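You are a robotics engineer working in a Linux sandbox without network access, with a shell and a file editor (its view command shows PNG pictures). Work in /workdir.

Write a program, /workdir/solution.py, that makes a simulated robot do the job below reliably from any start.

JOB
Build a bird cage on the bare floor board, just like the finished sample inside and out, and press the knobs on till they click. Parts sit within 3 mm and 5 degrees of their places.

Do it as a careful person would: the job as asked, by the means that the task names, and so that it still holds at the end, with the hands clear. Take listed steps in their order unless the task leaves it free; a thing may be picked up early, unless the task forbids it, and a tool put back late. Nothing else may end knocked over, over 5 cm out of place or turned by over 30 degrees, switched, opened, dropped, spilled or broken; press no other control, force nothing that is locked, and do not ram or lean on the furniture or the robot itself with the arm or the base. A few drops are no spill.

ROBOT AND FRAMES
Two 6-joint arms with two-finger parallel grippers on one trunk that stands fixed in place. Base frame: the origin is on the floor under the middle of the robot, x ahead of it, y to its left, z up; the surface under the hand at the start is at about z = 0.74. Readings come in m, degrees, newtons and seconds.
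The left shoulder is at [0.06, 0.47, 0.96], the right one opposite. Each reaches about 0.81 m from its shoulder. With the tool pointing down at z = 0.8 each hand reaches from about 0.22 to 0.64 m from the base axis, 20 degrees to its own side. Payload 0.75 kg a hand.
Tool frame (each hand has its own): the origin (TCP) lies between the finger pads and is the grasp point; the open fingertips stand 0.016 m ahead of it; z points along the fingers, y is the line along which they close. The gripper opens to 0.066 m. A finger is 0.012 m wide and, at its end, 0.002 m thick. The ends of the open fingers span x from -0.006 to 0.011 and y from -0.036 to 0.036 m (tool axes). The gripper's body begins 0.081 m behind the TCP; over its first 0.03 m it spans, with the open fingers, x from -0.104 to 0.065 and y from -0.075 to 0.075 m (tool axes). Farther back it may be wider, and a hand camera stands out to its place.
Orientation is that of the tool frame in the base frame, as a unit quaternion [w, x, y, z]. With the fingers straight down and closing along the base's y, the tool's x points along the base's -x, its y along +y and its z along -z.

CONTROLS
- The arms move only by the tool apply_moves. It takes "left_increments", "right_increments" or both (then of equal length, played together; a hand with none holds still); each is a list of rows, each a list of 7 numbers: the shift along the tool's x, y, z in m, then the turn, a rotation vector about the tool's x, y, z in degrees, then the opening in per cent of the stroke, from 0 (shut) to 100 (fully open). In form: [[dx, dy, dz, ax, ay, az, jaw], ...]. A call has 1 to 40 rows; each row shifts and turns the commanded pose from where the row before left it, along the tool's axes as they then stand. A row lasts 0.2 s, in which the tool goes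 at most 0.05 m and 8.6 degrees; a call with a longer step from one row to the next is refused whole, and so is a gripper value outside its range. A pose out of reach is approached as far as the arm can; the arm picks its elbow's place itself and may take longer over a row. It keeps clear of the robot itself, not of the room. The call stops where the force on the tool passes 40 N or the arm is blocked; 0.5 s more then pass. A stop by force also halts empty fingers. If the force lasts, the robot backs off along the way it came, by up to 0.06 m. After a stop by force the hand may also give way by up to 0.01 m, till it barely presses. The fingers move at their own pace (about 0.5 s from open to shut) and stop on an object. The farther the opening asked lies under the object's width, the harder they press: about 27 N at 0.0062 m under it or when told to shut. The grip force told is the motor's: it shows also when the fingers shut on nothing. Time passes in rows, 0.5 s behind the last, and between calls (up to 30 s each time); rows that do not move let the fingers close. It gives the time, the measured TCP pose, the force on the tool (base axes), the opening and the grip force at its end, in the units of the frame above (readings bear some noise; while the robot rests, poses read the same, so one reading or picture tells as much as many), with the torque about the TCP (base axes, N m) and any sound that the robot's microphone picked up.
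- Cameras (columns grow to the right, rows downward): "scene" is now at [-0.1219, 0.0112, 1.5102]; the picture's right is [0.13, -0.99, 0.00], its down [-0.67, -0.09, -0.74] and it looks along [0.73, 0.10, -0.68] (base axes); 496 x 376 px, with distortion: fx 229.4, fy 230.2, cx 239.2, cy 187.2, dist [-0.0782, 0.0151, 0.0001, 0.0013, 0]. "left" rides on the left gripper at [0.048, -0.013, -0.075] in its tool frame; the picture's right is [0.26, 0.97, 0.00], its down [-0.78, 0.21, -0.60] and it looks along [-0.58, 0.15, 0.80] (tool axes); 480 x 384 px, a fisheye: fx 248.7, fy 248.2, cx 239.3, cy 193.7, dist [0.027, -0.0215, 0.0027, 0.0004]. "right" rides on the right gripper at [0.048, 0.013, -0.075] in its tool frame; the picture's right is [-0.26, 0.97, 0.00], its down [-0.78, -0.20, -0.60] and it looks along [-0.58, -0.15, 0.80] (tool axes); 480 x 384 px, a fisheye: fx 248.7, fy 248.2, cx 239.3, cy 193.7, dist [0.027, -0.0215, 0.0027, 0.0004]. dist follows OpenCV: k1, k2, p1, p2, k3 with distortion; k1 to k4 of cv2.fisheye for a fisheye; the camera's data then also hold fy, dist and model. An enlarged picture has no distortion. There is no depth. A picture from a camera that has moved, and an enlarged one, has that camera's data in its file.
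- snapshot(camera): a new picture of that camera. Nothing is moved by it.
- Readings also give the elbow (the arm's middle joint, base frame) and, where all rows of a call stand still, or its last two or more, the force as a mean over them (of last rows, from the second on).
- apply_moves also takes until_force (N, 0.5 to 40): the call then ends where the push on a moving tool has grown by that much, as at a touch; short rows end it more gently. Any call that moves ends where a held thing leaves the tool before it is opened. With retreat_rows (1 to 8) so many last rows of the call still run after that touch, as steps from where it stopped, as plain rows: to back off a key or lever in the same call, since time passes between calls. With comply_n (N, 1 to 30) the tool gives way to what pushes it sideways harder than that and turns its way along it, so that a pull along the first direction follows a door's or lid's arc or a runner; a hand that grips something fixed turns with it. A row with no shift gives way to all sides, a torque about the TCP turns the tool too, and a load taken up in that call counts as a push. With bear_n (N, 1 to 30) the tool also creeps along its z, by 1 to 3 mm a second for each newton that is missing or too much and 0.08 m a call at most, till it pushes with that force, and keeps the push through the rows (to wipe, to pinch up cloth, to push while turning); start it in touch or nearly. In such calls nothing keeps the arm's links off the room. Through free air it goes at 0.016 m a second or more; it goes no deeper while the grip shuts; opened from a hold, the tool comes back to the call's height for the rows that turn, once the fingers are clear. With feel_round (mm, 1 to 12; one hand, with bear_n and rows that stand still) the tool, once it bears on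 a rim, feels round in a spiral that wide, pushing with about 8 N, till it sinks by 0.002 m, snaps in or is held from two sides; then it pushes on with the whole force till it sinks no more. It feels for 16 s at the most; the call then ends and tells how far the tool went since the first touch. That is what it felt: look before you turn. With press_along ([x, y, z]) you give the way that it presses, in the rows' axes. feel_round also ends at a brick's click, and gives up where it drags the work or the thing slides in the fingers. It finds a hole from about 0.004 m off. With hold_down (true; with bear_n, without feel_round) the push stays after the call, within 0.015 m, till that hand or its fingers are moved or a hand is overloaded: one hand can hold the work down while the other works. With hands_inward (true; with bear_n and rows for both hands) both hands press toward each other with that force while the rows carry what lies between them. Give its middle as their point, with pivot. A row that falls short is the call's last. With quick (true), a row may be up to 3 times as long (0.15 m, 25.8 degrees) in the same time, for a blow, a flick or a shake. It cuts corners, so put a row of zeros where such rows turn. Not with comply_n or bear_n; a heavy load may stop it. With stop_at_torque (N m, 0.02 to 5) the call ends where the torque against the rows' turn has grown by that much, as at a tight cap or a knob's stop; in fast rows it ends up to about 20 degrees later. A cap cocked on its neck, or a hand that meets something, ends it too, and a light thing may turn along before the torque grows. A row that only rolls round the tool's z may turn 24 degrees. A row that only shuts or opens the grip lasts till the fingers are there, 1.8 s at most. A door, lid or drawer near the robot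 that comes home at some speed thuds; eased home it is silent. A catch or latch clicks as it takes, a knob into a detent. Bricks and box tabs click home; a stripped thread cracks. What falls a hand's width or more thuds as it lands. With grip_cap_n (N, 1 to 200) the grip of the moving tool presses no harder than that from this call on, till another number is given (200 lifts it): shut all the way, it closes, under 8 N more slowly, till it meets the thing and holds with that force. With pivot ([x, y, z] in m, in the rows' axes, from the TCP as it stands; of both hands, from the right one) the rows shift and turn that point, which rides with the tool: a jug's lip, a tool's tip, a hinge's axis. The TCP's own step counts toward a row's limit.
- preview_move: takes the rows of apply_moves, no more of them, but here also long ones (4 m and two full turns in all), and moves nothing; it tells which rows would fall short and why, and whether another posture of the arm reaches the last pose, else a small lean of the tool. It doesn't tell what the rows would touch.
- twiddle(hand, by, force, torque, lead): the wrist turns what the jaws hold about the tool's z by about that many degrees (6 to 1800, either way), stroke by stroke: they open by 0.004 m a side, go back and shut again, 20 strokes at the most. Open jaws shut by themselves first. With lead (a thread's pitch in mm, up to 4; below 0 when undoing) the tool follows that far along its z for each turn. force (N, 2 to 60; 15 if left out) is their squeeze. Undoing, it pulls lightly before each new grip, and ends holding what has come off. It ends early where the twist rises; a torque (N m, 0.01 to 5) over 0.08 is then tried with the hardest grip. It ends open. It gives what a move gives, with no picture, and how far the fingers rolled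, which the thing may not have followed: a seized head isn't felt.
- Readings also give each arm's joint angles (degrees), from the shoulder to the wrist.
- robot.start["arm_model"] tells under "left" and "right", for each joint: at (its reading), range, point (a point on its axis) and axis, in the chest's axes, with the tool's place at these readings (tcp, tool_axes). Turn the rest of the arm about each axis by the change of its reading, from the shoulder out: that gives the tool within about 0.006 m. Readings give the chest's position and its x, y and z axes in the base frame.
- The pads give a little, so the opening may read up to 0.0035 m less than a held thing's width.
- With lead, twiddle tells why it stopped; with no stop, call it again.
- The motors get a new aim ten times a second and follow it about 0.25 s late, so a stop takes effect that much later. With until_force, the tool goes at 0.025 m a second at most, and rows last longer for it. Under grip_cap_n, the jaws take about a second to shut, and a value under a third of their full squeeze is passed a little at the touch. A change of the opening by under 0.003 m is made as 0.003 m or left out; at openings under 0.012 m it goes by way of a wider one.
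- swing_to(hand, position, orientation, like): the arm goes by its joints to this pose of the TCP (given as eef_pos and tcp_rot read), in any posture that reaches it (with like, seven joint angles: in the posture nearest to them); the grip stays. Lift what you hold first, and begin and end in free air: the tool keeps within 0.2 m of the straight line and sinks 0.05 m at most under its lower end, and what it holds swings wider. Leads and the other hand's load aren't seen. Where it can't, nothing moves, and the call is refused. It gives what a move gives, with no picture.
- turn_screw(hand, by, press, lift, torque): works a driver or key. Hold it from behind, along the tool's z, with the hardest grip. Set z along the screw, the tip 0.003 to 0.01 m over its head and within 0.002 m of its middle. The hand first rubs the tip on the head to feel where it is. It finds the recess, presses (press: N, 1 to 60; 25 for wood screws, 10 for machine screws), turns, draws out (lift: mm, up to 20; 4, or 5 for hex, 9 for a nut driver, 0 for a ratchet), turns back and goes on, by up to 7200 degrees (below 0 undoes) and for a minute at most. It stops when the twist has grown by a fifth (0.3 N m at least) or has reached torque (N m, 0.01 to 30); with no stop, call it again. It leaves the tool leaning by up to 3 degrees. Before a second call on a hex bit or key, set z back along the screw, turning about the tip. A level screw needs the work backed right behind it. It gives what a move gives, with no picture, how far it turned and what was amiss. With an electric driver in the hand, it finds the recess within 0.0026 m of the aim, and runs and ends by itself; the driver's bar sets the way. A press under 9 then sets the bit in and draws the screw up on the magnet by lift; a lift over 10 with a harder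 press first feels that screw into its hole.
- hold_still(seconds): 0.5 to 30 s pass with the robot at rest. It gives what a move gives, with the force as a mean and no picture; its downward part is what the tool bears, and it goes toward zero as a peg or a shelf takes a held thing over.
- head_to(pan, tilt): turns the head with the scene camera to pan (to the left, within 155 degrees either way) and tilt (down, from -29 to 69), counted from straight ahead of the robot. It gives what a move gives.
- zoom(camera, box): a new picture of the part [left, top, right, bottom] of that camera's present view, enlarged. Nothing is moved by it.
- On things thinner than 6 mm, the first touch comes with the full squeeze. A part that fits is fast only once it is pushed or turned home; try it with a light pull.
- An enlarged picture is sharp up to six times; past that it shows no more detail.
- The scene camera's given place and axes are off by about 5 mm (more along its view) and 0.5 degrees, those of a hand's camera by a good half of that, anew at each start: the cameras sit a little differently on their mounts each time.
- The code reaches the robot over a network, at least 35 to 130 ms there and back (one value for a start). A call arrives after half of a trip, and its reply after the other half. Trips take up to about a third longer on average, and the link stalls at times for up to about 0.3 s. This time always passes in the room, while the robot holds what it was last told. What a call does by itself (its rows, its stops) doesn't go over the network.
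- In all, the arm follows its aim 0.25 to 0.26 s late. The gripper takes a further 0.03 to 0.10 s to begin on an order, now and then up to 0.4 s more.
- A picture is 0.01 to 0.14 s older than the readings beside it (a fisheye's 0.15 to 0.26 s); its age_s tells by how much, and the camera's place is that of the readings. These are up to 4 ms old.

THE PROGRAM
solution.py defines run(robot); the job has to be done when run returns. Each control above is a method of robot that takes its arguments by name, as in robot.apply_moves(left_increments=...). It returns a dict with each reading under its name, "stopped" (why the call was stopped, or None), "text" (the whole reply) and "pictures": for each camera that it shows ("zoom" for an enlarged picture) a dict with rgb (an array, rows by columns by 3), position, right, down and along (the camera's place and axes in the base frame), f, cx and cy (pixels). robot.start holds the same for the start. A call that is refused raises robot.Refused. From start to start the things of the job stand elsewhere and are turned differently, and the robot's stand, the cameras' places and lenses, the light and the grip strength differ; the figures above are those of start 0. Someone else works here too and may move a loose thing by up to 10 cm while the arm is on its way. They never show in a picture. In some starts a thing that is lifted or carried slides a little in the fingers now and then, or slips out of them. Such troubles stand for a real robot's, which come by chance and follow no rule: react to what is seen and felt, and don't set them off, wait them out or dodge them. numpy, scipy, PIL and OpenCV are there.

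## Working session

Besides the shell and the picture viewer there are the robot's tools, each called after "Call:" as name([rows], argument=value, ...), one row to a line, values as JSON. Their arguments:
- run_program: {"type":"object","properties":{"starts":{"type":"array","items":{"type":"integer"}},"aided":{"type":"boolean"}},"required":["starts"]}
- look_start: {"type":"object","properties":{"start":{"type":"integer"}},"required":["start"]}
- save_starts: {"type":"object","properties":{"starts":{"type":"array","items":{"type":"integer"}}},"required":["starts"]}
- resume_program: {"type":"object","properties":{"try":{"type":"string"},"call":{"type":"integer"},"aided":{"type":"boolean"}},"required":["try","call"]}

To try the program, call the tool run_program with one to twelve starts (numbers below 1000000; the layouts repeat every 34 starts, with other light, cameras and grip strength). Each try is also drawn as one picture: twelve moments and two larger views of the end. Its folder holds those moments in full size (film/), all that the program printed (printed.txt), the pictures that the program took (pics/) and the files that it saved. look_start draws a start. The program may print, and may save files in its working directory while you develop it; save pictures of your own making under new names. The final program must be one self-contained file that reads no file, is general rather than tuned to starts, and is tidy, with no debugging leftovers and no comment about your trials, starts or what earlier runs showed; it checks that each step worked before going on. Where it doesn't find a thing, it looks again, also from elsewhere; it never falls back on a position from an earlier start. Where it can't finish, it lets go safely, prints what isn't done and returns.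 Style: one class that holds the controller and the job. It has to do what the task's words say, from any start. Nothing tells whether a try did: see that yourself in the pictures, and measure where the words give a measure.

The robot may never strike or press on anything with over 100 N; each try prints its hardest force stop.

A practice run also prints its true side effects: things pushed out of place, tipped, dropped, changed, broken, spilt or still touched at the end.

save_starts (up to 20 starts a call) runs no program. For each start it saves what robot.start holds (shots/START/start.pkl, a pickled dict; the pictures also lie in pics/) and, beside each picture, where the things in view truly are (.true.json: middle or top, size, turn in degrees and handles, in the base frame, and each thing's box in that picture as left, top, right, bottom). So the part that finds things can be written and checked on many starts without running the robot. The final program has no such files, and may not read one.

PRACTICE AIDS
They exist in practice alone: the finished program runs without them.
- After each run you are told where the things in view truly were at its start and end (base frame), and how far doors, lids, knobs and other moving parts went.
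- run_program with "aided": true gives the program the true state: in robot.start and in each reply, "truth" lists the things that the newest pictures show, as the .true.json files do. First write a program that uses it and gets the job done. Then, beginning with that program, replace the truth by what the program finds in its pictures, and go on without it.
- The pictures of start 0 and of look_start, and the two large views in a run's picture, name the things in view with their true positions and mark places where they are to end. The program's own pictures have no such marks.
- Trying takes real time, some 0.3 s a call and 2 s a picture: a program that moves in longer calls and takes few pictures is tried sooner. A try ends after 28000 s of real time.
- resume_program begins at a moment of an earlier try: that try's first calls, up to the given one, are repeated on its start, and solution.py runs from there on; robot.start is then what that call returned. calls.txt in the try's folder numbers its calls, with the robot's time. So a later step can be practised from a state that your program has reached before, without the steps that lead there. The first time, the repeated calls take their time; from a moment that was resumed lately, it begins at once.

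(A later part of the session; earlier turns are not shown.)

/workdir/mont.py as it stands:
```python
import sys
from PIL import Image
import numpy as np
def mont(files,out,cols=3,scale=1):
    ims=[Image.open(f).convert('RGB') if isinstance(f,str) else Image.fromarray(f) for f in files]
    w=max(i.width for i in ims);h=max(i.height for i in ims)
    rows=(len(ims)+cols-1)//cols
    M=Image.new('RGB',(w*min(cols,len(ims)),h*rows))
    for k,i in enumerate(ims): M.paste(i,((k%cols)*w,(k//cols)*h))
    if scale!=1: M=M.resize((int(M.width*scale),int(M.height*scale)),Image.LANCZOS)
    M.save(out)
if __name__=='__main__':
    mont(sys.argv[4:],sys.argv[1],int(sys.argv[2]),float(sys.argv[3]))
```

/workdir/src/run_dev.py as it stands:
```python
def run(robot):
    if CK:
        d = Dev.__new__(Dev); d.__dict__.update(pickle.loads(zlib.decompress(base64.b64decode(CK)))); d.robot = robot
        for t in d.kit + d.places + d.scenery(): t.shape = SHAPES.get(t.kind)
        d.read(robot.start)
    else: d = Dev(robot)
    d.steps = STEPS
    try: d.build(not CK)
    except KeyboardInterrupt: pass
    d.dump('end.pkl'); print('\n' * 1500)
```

View /workdir/runs/016_start11/film.png

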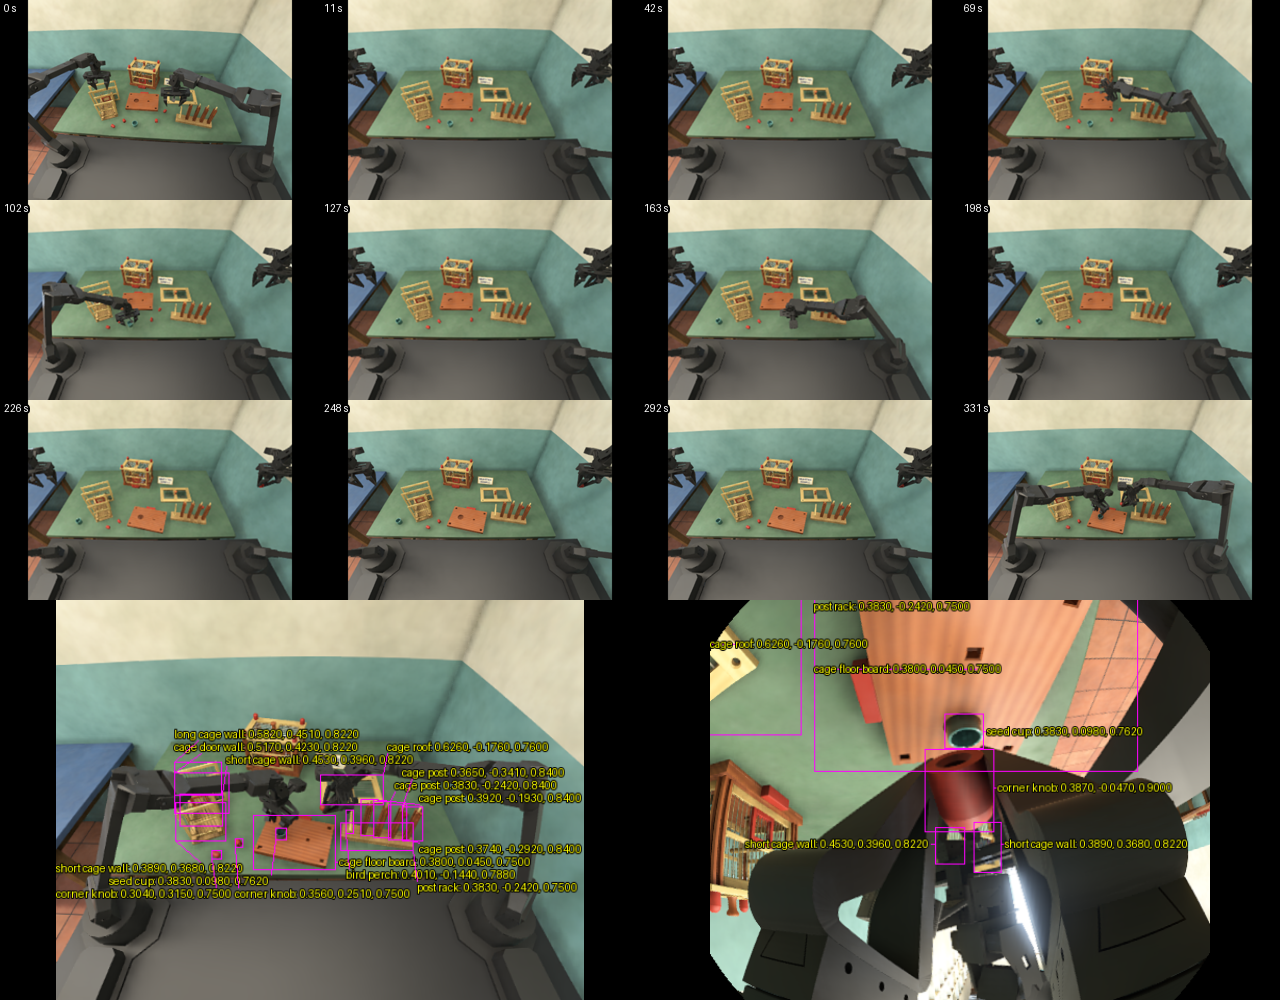

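```bash
cd /workdir && grep -A12 "fit post 4" runs/016_start1/printed.txt | cut -c1-220; sed -n 204,232p runs/016_start1/calls.txt | awk '{printf "%s:%s:%s ",$1,$2,substr($4,1,2)}'; cd runs/016_start1; python3 ../../mont.py ../../m.png 1 0.8 v065.jpg v066.jpg
```

```text
== @199 t=331 fit post 4/postR right cost 0.3 tilt 15 to [262.45  34.96 760.  ]
  [61@204] match scene+right ok post 4/postR:0.61/376 postR:0.94/416 perch 1/postR:0.86/138 all 0.79 strain 3.8 moved [-0.1   0.15  0.01] [-0.07  0.01  0.39] 0.2s
   jaws @206 0 -> 19.2
  [62@212] match scene+left+right ok post 4/postR:0.64/558 board:0.79/377 post 2/postR:0.82/242 all 0.73 strain 4.9 moved [-0.82  0.82 -0.03] [-0.02  0.36  0.25] 0.2s
  [63@216] match scene+left+right ok post 4/postR:0.60/526 board:0.79/333 post 2/postR:0.86/208 all 0.73 strain 3.3 moved [0.14 0.16 0.04] [ 0.01 -0.02 -0.01] 0.2s
  [64@223] match scene+left+right BAD post 4/postR:0.30/516 board:0.79/293 post 2/postR:0.86/232 all 0.58 strain 2.7 moved [0. 0. 0.] [0. 0. 0.] 0.2s
  [65@223] match scene+left+right ok post 4/postR:0.42/512 board:0.76/351 post 2/postR:0.85/231 all 0.62 strain 2.8 moved [-3.97 -6.13  4.85] [-2.88  1.81 -0.62] 0.2s
   plug off [-0.9  -2.84 17.39] [-2.08  0.53  0.01] tool [ 0.78  1.82 17.37]
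  [66@226] match left+right BAD post 4/postR:0.23/486 board:0.72/278 post 2/postR:0.69/174 all 0.52 strain 1.8 moved [0. 0. 0.] [0. 0. 0.] 0.1s
  [67@226] match left+right ok post 4/postR:0.58/479 board:0.85/246 post 2/postR:0.67/174 all 0.69 strain 2.1 moved [ 1.78  5.14 -4.12] [ 2.34 -0.84 -1.02] 0.2s
  [68@232] match scene+left+right ok post 4/postR:0.59/502 board:0.83/278 post 2/postR:0.86/192 all 0.72 strain 2.0 moved [-1.22 -0.4  -0.06] [-0.22  0.48  0.47] 0.2s
   plug off [-0.23 -0.1   1.19] [-0.2   0.15  0.32] tool [0.22 0.31 1.2 ]
  [69@237] match scene+left+right ok post 4/postR:0.67/501 board:0.80/319 post 2/postR:0.95/163 all 0.75 strain 1.7 moved [ 0.03 -0.17  0.01] [-0.09  0.01  0.88] 0.2s
204:343.9:zo 205:345.9:ap 206:347.3:ap 207:349.1:ap 208:358.1:ap 209:364.0:ap 210:364.1:zo 211:364.2:zo 212:364.4:zo 213:365.8:ap 214:365.9:zo 215:366.0:zo 216:366.1:zo 217:367.6:ap 218:368.6:ap 219:369.6:ap 220:371.6:ap 221:371.7:zo 222:371.9:zo 223:372.0:zo 224:374.1:ap 225:374.2:zo 226:374.3:zo 227:377.3:ap 228:378.3:ap 229:380.3:ap 230:380.4:zo 231:380.5:zo 232:380.7:zo 
```

View /workdir/m.png

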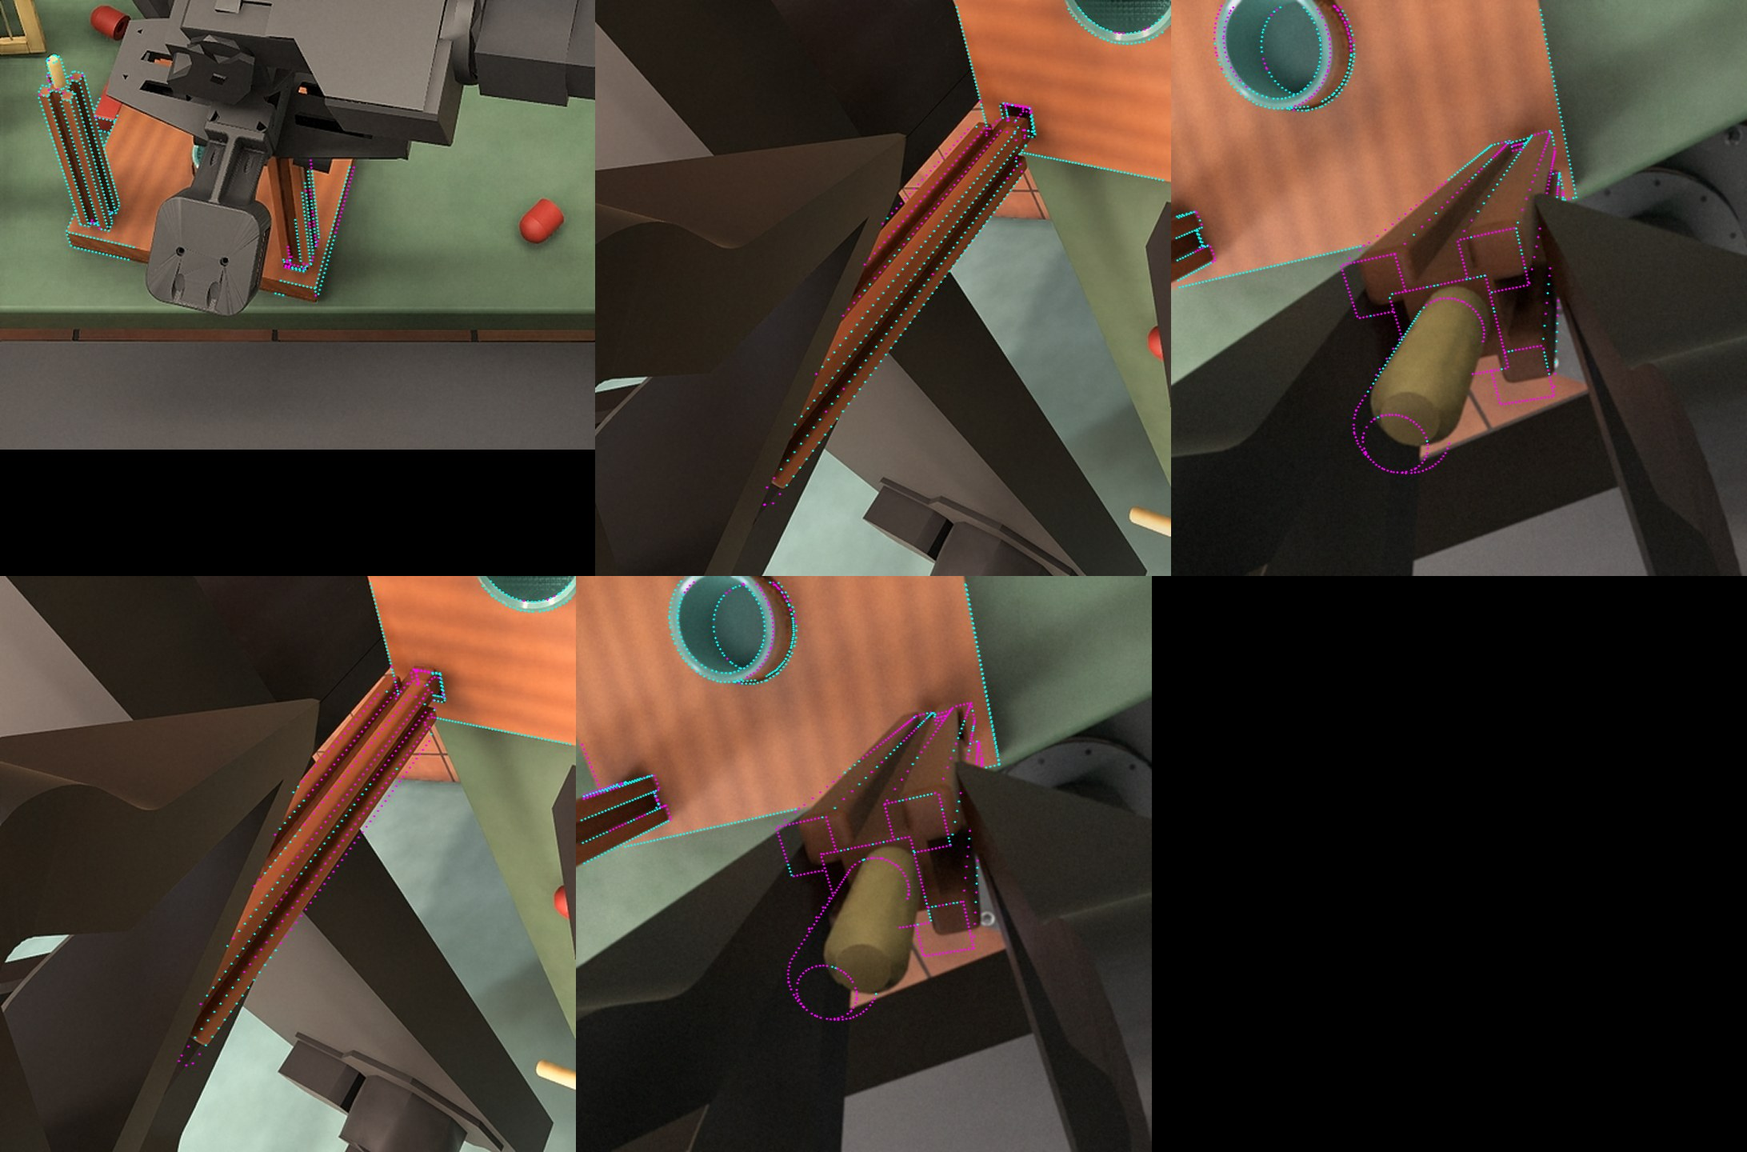

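```bash
cd /workdir && ls && wc -l src/* && cat mk.sh show.sh
```

```text
__pycache__
an.py
ba.py
ba_sets.pkl
col.pkl
dev.py
dev_old.py
e1.py
e2.py
e3.py
e4.py
e5.py
e6.py
e7.py
edges.json
lay.py
m.png
mk.sh
mont.py
mounts.pkl
pics
reach.py
runs
shape.json
shots
show.sh
sim_out.txt
sim_time.txt
solution.py
src
src_old
start0
t1.py
t10.py
t11.py
t12.py
t13.py
t2.py
t3.py
t4.py
t5.py
t6.py
t7.py
t8.py
t9.py
t_cons.py
t_e.py
t_feas.py
t_fing.py
t_k.py
t_r.py
t_sim.py
tab.py
tab.txt
tour.pkl
v
   113 src/a_geom.py
   225 src/b_shapes.py
   353 src/c_vision.py
   104 src/d_arm.py
    59 src/d_grips.py
   316 src/e_move.py
   221 src/f_look.py
   241 src/g_plan.py
   321 src/h_job.py
   102 src/kin.py
    10 src/run1.py
     8 src/run2.py
    10 src/run_dev.py
    65 src/z_dev.py
  2148 total
#!/bin/bash
# mk.sh [checkpoint] [steps] : dev build
cd /workdir; cat src/[a-h]_*.py src/z_dev.py > solution.py
python3 - "$@" <<'P' >> solution.py
import sys,base64,zlib
a=sys.argv[1:]+['','']
print('CK=%r'%(base64.b64encode(zlib.compress(open(a[0],'rb').read())).decode() if a[0] not in('','-') else None))
print('STEPS=%s'%(a[1] or 999))
P
cat src/run_dev.py >> solution.py; python3 -m py_compile solution.py
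#!/bin/bash
# show.sh run : short log
grep -v "^  \[" /workdir/runs/$1/printed.txt | cut -c1-${2:-170}
```

```bash
cd /workdir && cat src/a_geom.py src/b_shapes.py
```

```text
"""Builds the bird cage with both arms.

Every part, joint and camera is a frame with an uncertain pose. The parts' edges are fitted to the pictures, which
finds the parts and calibrates arms and cameras in one filter. Grips and paths are planned against those frames.
"""
import itertools
from contextlib import contextmanager
from types import SimpleNamespace

import cv2
import numpy as np
from scipy import ndimage
from scipy.optimize import linear_sum_assignment
from scipy.sparse.csgraph import dijkstra
from scipy.spatial import ConvexHull
from scipy.spatial.transform import Rotation

MM = 1e-3
DEG = np.pi / 180
UP = np.array([0.0, 0.0, 1.0])
CUBE = np.array(list(itertools.product((-1, 1), repeat=3)))


# ---------------------------------------------------------------- geometry

def rot(vector):
    return cv2.Rodrigues(np.asarray(vector, float))[0]


def rotvec(matrix):
    return Rotation.from_matrix(matrix[..., :3, :3]).as_rotvec()


def pose(place=(0, 0, 0), turn=None):
    T = np.eye(4)
    T[:3, 3] = place
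    if turn is not None:
        T[:3, :3] = turn[:3, :3]
    return T


def shift(x=0.0, y=0.0, z=0.0):
    return pose((x, y, z))


def about(axis, degrees):
    """The turn about axis 0, 1 or 2 as a pose; for an array of angles, an array of poses."""
    angle = np.asarray(degrees) * DEG
    T = np.tile(np.eye(4), angle.shape + (1, 1))
    i, j = (axis + 1) % 3, (axis + 2) % 3
    T[..., i, i] = T[..., j, j] = np.cos(angle)
    T[..., j, i] = np.sin(angle)
    T[..., i, j] = -np.sin(angle)
    return T


def flat(x, y, z, yaw):
    return shift(x, y, z) @ about(2, yaw)


def inv(T):
    return np.linalg.inv(T)


def apply(T, points):
    return np.asarray(points, float) @ T[:3, :3].T + T[:3, 3]


def nudged(T, twist):
    """T shifted, and turned about its own origin, along the axes it is given in."""
    return pose(T[:3, 3] + twist[:3], rot(twist[3:]) @ T[:3, :3])


def difference(A, B):
    """The twist that takes B to A."""
    return np.r_[A[:3, 3] - B[:3, 3], rotvec(A[:3, :3] @ B[:3, :3].T)]


def between(A, B, part):
    return nudged(A, part * difference(B, A))


def heading(vector):
    return np.arctan2(vector[1], vector[0]) / DEG


def wrap(angle, period=360.0):
    return (angle + period / 2) % period - period / 2


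def length(vectors):
    return np.linalg.norm(vectors, axis=-1)


def unit(vectors):
    return vectors / (length(vectors)[..., None] + 1e-12)


def box_gaps(A, a, B, b):
    """How far boxes, given by poses and half sizes, lie apart, pair by pair; negative where they overlap."""
    R = A[:, :3, :3].transpose(0, 2, 1) @ B[:, :3, :3]
    t = np.einsum("nji,nj->ni", A[:, :3, :3], B[:, :3, 3] - A[:, :3, 3])
    size = np.abs(R)
    first = np.abs(t) - a - np.einsum("nij,nj->ni", size, b)
    second = np.abs(np.einsum("ni,nij->nj", t, R)) - b - np.einsum("ni,nij->nj", a, size)
    one, two = [1, 2, 0], [2, 0, 1]
    crossed = (np.abs(t[:, two, None] * R[:, one] - t[:, one, None] * R[:, two])
               - a[:, one, None] * size[:, two] - a[:, two, None] * size[:, one]
               - b[:, None, one] * size[:, :, two] - b[:, None, two] * size[:, :, one])
    crossed = np.where(size < 0.9999, crossed / np.sqrt(np.maximum(1 - R * R, 1e-6)), -1.0)
    return np.max([first.max(1), second.max(1), crossed.max((1, 2))], axis=0)


# ---------------------------------------------------------------- shapes of the kit and the robot (mm)

ANY, GREEN, BROWN, PALE, RED, TEAL, DARK, ROUGH = range(8)
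TABLE_Z = 0.74
SOCKETS = [(108, 68), (-108, 68), (-108, -68), (108, -68)]
PERCH_SOCKET, RECESS = (-45, 0), (52, 0)
TENON, POST_HEIGHT, PEG_TOP, WALL_HEIGHT, ROOF_THICKNESS = 13, 150, 174, 149, 8
KNOB_RADIUS, KNOB_LENGTH, CUP_HEIGHT, RECESS_DEPTH = 10.5, 27, 32, 12


def piece(points, stuff, tone=1.0, cut=False):
    """A convex piece of a thing; with cut, a hollow in it."""
    points = np.asarray(points, float) * MM
    hull = ConvexHull(points)
    normals = hull.equations[:, :3]
    edges = [np.r_[points[np.delete(hull.simplices[i], k)].ravel(), normals[i], normals[j]]
             for i, others in enumerate(hull.neighbors) for k, j in enumerate(others)
             if j > i and normals[i] @ normals[j] < 0.9999]
    low, high = points.min(0), points.max(0)
    return SimpleNamespace(points=points, planes=np.unique(hull.equations.round(7), axis=0),
                           edges=np.reshape(edges, (-1, 4, 3)), area=hull.area, stuff=stuff, tone=tone, cut=cut,
                           middle=(low + high) / 2, half=(high - low) / 2)


def block(xs, ys, zs, stuff=ROUGH, **more):
    xs, ys = [(-s, s) if np.isscalar(s) else s for s in (xs, ys)]
    return piece(list(itertools.product(xs, ys, zs)), stuff, **more)


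def turned(profile, stuff, at=(0, 0), sides=24, axes=np.eye(4), **more):
    """A round piece from its (radius, height) profile."""
    angles = (np.arange(sides) + 0.5) * 2 * np.pi / sides
    return piece(apply(axes, [(at[0] + r * np.cos(a), at[1] + r * np.sin(a), z) for r, z in profile for a in angles]),
                 stuff, **more)


def shape(pieces, hull=None):
    """The pieces that show in pictures, and the boxes that must not be run into."""
    hull = [part for part in hull or pieces if not part.cut]
    return SimpleNamespace(pieces=pieces, middles=np.array([pose(part.middle) for part in hull]),
                           halves=np.array([part.half for part in hull]))


def wall_shape(half, door=False):
    inner = half - 12
    pieces = [block(xs, 3, (0, WALL_HEIGHT), PALE) for xs in ((-half, -inner), (inner, half))]
    pieces += [block(inner, 3, zs, PALE) for zs in ((0, 13), (71, 78), (136, WALL_HEIGHT))]
    hull = [block(half, 3, (0, WALL_HEIGHT))]
    if door:
        pieces += [block(xs, 5, (13, 71), RED) for xs in ((-32, -23), (23, 32))]
        pieces += [block(23, 5, zs, RED) for zs in ((13, 22), (62, 71))]
        hull += [block(32, 5, (13, 71))]
    return shape(pieces, hull)


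def finger_shape(side):
    """A finger whose pad lies in y = 0."""
    waist = [(-20.4, 5.15, -36), (18.4, 5, -36), (18.3, 25.5, -36), (-12, 22, -36)]
    tip = [(-1.7, 0, 16.1), (8.1, 0, 16.1), (-1.7, 2.5, 16.1), (8.1, 2, 16.1)]
    root = [(x, y, z) for x, z in ((-22, -73), (29, -73), (29, -52)) for y in (8, 28)]
    pieces = [piece(np.multiply(waist + end, (1, side, 1)), stuff) for end, stuff in ((tip, DARK), (root, ROUGH))]
    slices = [block((-1.7 - 0.34 * (16 - back), 8.1 + 0.2 * (16 - back)), (0, side * (2.3 + 0.44 * (16 - back))),
                    (back, front)) for front, back in ((16, 12), (12, 5), (5, -5), (-5, -19), (-19, -35))]
    return shape(pieces, slices + [block((-23, 32), (0, side * 28), (-73, -35))])


def all_shapes():
    board = [block(125, 85, (-20, 0), BROWN), block(35, (-103, -85), (-18.5, -1.5), RED)]
    for at in SOCKETS + [PERCH_SOCKET]:
        board += [turned([(7.3 * 2 ** 0.5, 0.01), (5.8 * 2 ** 0.5, -1.5)], BROWN, at, 4, tone=0.9, cut=True),
                  turned([(5.8 * 2 ** 0.5, -1.49), (5.8 * 2 ** 0.5, -14)], BROWN, at, 4, tone=0.3, cut=True)]
    board += [turned([(21.2, 0.01), (19.6, -1.6)], BROWN, RECESS, tone=0.7, cut=True),
              turned([(19.6, -1.59), (19.6, -RECESS_DEPTH)], BROWN, RECESS, tone=0.5, cut=True)]
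    strips = ((-10, -3.6), (3.6, 10))
    post = [block(5.6, 5.6, (-TENON, POST_HEIGHT), BROWN, tone=0.7),
            turned([(4, POST_HEIGHT), (4, PEG_TOP - 2), (2.6, PEG_TOP)], PALE)]
    post_hull = post + [block(10, 10, (0, POST_HEIGHT))]
    post += [block(xs, ys, (0, POST_HEIGHT), BROWN) for xs in strips for ys in strips]
    perch = [block(5.6, 5.6, (-TENON, 62), PALE), block(9.7, 9.7, (0, 4), PALE),
             turned([(5, -50), (5, 50)], PALE, (0, 65), axes=about(0, 90))]
    cup = [turned([(18.5, 0), (19.1, 5), (19.1, CUP_HEIGHT)], TEAL),
           turned([(16, 3), (16, CUP_HEIGHT + 0.01)], TEAL, tone=0.6, cut=True)]
    knob = [turned([(KNOB_RADIUS, 0), (KNOB_RADIUS, 18.4), (8.9, 22.8), (4.7, 26.4), (1, KNOB_LENGTH)], RED),
            turned([(6.2, -0.01), (4.1, 2.2)], RED, tone=0.8, cut=True),
            turned([(4.1, 2.19), (4.1, 16)], RED, tone=0.3, cut=True)]
    top = (-ROOF_THICKNESS, 0)
    roof = [block(125, ys, top, PALE) for ys in ((-83, -53), (53, 83))]
    roof += [block(xs, 53, top, PALE) for xs in ((-125, -99), (-13, 13), (99, 125))]
    roof += [turned([(10.5, 0), (5.5, 23)], BROWN), turned([(5.5, 23), (11.8, 27), (11.8, 30.5), (8, 33)], BROWN)]
    roof += [turned([(4.7, 0.01), (4.7, -ROOF_THICKNESS)], ANY, at, tone=0.4, cut=True) for at in SOCKETS]
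    rails = ((-53, -37), (37, 53))
    rack_base = [block(53, 125, (-8, 0), PALE, tone=0.8)]
    wall_rack = rack_base + [block(xs, ys, (0, 22), PALE, tone=0.8) for xs in rails for ys in (
        (-125, -108.7), (-101.3, -38.7), (-31.3, 31.3), (38.7, 101.3), (108.7, 125))]
    hand = [block(26, 75, (-108, -73)), block((26, 66), 26, (-101, -78)),
            block((-106, -26), 28, (-136, -81)), block((-42, 24), 28, (-175, -108))]
    return {"board": shape(board), "post": shape(post, post_hull), "perch": shape(perch), "cup": shape(cup),
            "knob": shape(knob), "roof": shape(roof, [block(125, 83, top), block(12, 12, (0, 33))]),
            "short wall": wall_shape(62), "long wall": wall_shape(102), "door wall": wall_shape(102, True),
            "post rack": shape([block(126, 30, (-20, 0), PALE, tone=0.9)]),
            "wall rack": shape(wall_rack, rack_base + [block(xs, 125, (0, 22)) for xs in rails]),
            "platform": shape([block((-300, 200), 650, (0, 835))]),
            "upper arm": shape([block((-30, 30), 52, (-25, 325)), block((30, 90), 45, (275, 325))]),
            "forearm": shape([block(28, 52, (-25, 200))]), "wrist": shape([block(28, 42, (0, 115))]),
            "knuckle": shape([block(30, 36, (-20, 30))]), "hand": shape(hand),
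            "finger 1": finger_shape(1), "finger -1": finger_shape(-1)}


SHAPES = all_shapes()
ROOF_TOP = POST_HEIGHT + ROOF_THICKNESS
# The finished cage: each part's place on the board (mm), its turn, and the turn after which it looks the same.
DESIGN = ([("perch", (*PERCH_SOCKET, 0), 0, 180), ("cup", (*RECESS, -RECESS_DEPTH), 0, 30)]
          + [("post", (*at, 0), 0, 90) for at in SOCKETS]
          + [("short wall", (x, 0, 0), 90, 180) for x in (-108, 108)]
          + [("door wall", (0, -68, 0), 0, 180), ("long wall", (0, 68, 0), 0, 180), ("roof", (0, 0, ROOF_TOP), 0, 180)]
          + [("knob", (*at, ROOF_TOP), 0, 15) for at in SOCKETS])
# What the racks hold, and how each loose thing rests on the table.
RACKED = {"post rack": [("perch", (-100, 0, 0), 0)] + [("post", (x, 0, 0), 0) for x in (-50, 0, 50, 100)],
          "wall rack": [(kind, (0, y, 0), 0) for kind, y in
                        (("short wall", -105), ("short wall", -35), ("door wall", 35), ("long wall", 105))]}
RESTS = {kind: shift(z=TABLE_Z + height * MM) for kind, height in
         (("board", 20), ("post rack", 20), ("wall rack", 8), ("roof", ROOF_THICKNESS), ("cup", 0))}
RESTS["knob"] = shift(-KNOB_LENGTH / 2 * MM, 0, TABLE_Z + KNOB_RADIUS * MM) @ about(1, 90)
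# How far each part may sit from its nominal pose in its holder, along and about its own axes (mm, degrees).
PLAY = {"post": ((0.3, 0.3, 0.1), (0.3, 0.3, 2)), "perch": ((0.3, 0.3, 0.1), (0.3, 0.3, 2)),
        "wall": ((0.6, 0.6, 0.1), (0.4, 0.1, 0.5)), "cup": ((0.8, 0.8, 0.1), 0), "knob": (0.6, 0.5),
        "roof": ((0.8, 0.8, 0.2), (0.1, 0.1, 0.5))}
WORK_AREA = np.array([(0.2, -0.72), (1.0, 0.72)])


# ---------------------------------------------------------------- frames and the doubt about them

def frame(name, local=np.eye(4), parent=None, kind=None):
    """A pose that may ride on another one and may have a shape."""
    return SimpleNamespace(name=name, local=local.copy(), parent=parent, kind=kind, shape=SHAPES.get(kind), slot=None)


def world(thing):
    return thing.local if thing.parent is None else world(thing.parent) @ thing.local


def put(thing, T):
    thing.local = T.copy() if thing.parent is None else inv(world(thing.parent)) @ T


def attach(thing, parent):
    T = world(thing)
    thing.parent = parent
    put(thing, T)


def rides_on(thing, other):
    return thing is not None and (thing is other or rides_on(thing.parent, other))


def loosen(belief, thing, place, turn, axes=np.eye(4), afresh=False, pivot=None):
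    """Add to the doubt about a frame's pose on its parent, or begin it afresh.

    It is given in mm along the axes, and in degrees about them at the pivot or else at the frame's origin.
    """
    if thing.slot is None:
        thing.slot = slice(len(belief.cov), len(belief.cov) + 6)
        belief.frames.append(thing)
        belief.cov = np.pad(belief.cov, (0, 6))
    if afresh:
        belief.cov[thing.slot] = belief.cov[:, thing.slot] = 0
    own = np.kron(np.eye(2), world(thing)[:3, :3].T @ axes[:3, :3])
    if pivot is not None:
        own[:3, 3:] = np.cross(apply(inv(world(thing)), pivot), own[3:, 3:].T).T
    root = own * np.r_[np.ones(3) * place * MM, np.ones(3) * turn * DEG]
    belief.cov[thing.slot, thing.slot] += root @ root.T


def leverage(belief, thing, point=np.zeros(3)):
    """How the belief's entries shift and turn a point that rides on the thing."""
    out = np.zeros((6, len(belief.cov)))
    while thing is not None:
        if thing.slot is not None:
            T = world(thing)
            out[:, thing.slot] = np.kron(np.eye(2), T[:3, :3])
            out[:3, thing.slot][:, 3:] = np.cross(T[:3, :3].T, point - T[:3, 3]).T
        thing = thing.parent
    return out


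def doubt(belief, thing, other, point):
    """The deviations of the thing against the other frame at a point, along the base's axes."""
    lever = leverage(belief, thing, point) - leverage(belief, other, point)
    return np.sqrt(np.maximum(np.einsum("ij,jk,ik->i", lever, belief.cov, lever, optimize=True), 0))


def corners(things):
    """The corners of the things' boxes."""
    return np.vstack([apply(world(thing) @ T, CUBE * half) for thing in things
                      for T, half in zip(thing.shape.middles, thing.shape.halves)])


def centre(thing):
    points = corners([thing])
    return (points.min(0) + points.max(0)) / 2


def samples(thing, T=None):
    """Points spread through a thing's boxes, where it is or at the given pose."""
    grid = np.array(list(itertools.product((-1, 0, 1), repeat=3)))
    return np.vstack([apply((world(thing) if T is None else T) @ middle, grid * half)
                      for middle, half in zip(thing.shape.middles, thing.shape.halves)])


def knob_turns(T, step):
    """A lying knob turned about its middle by all multiples of the step."""
    x, y, _ = apply(T, (0, 0, KNOB_LENGTH / 2 * MM))
    return flat(x, y, 0, heading(T[:, 2]) + np.arange(0, 360, step)) @ RESTS["knob"]


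def remember(belief):
    return [(thing, thing.local.copy()) for thing in belief.frames], belief.cov.copy()


def recall(belief, memory):
    for thing, local in memory[0]:
        thing.local = local.copy()
    belief.cov = np.pad(memory[1], (0, len(belief.cov) - len(memory[1])))
```

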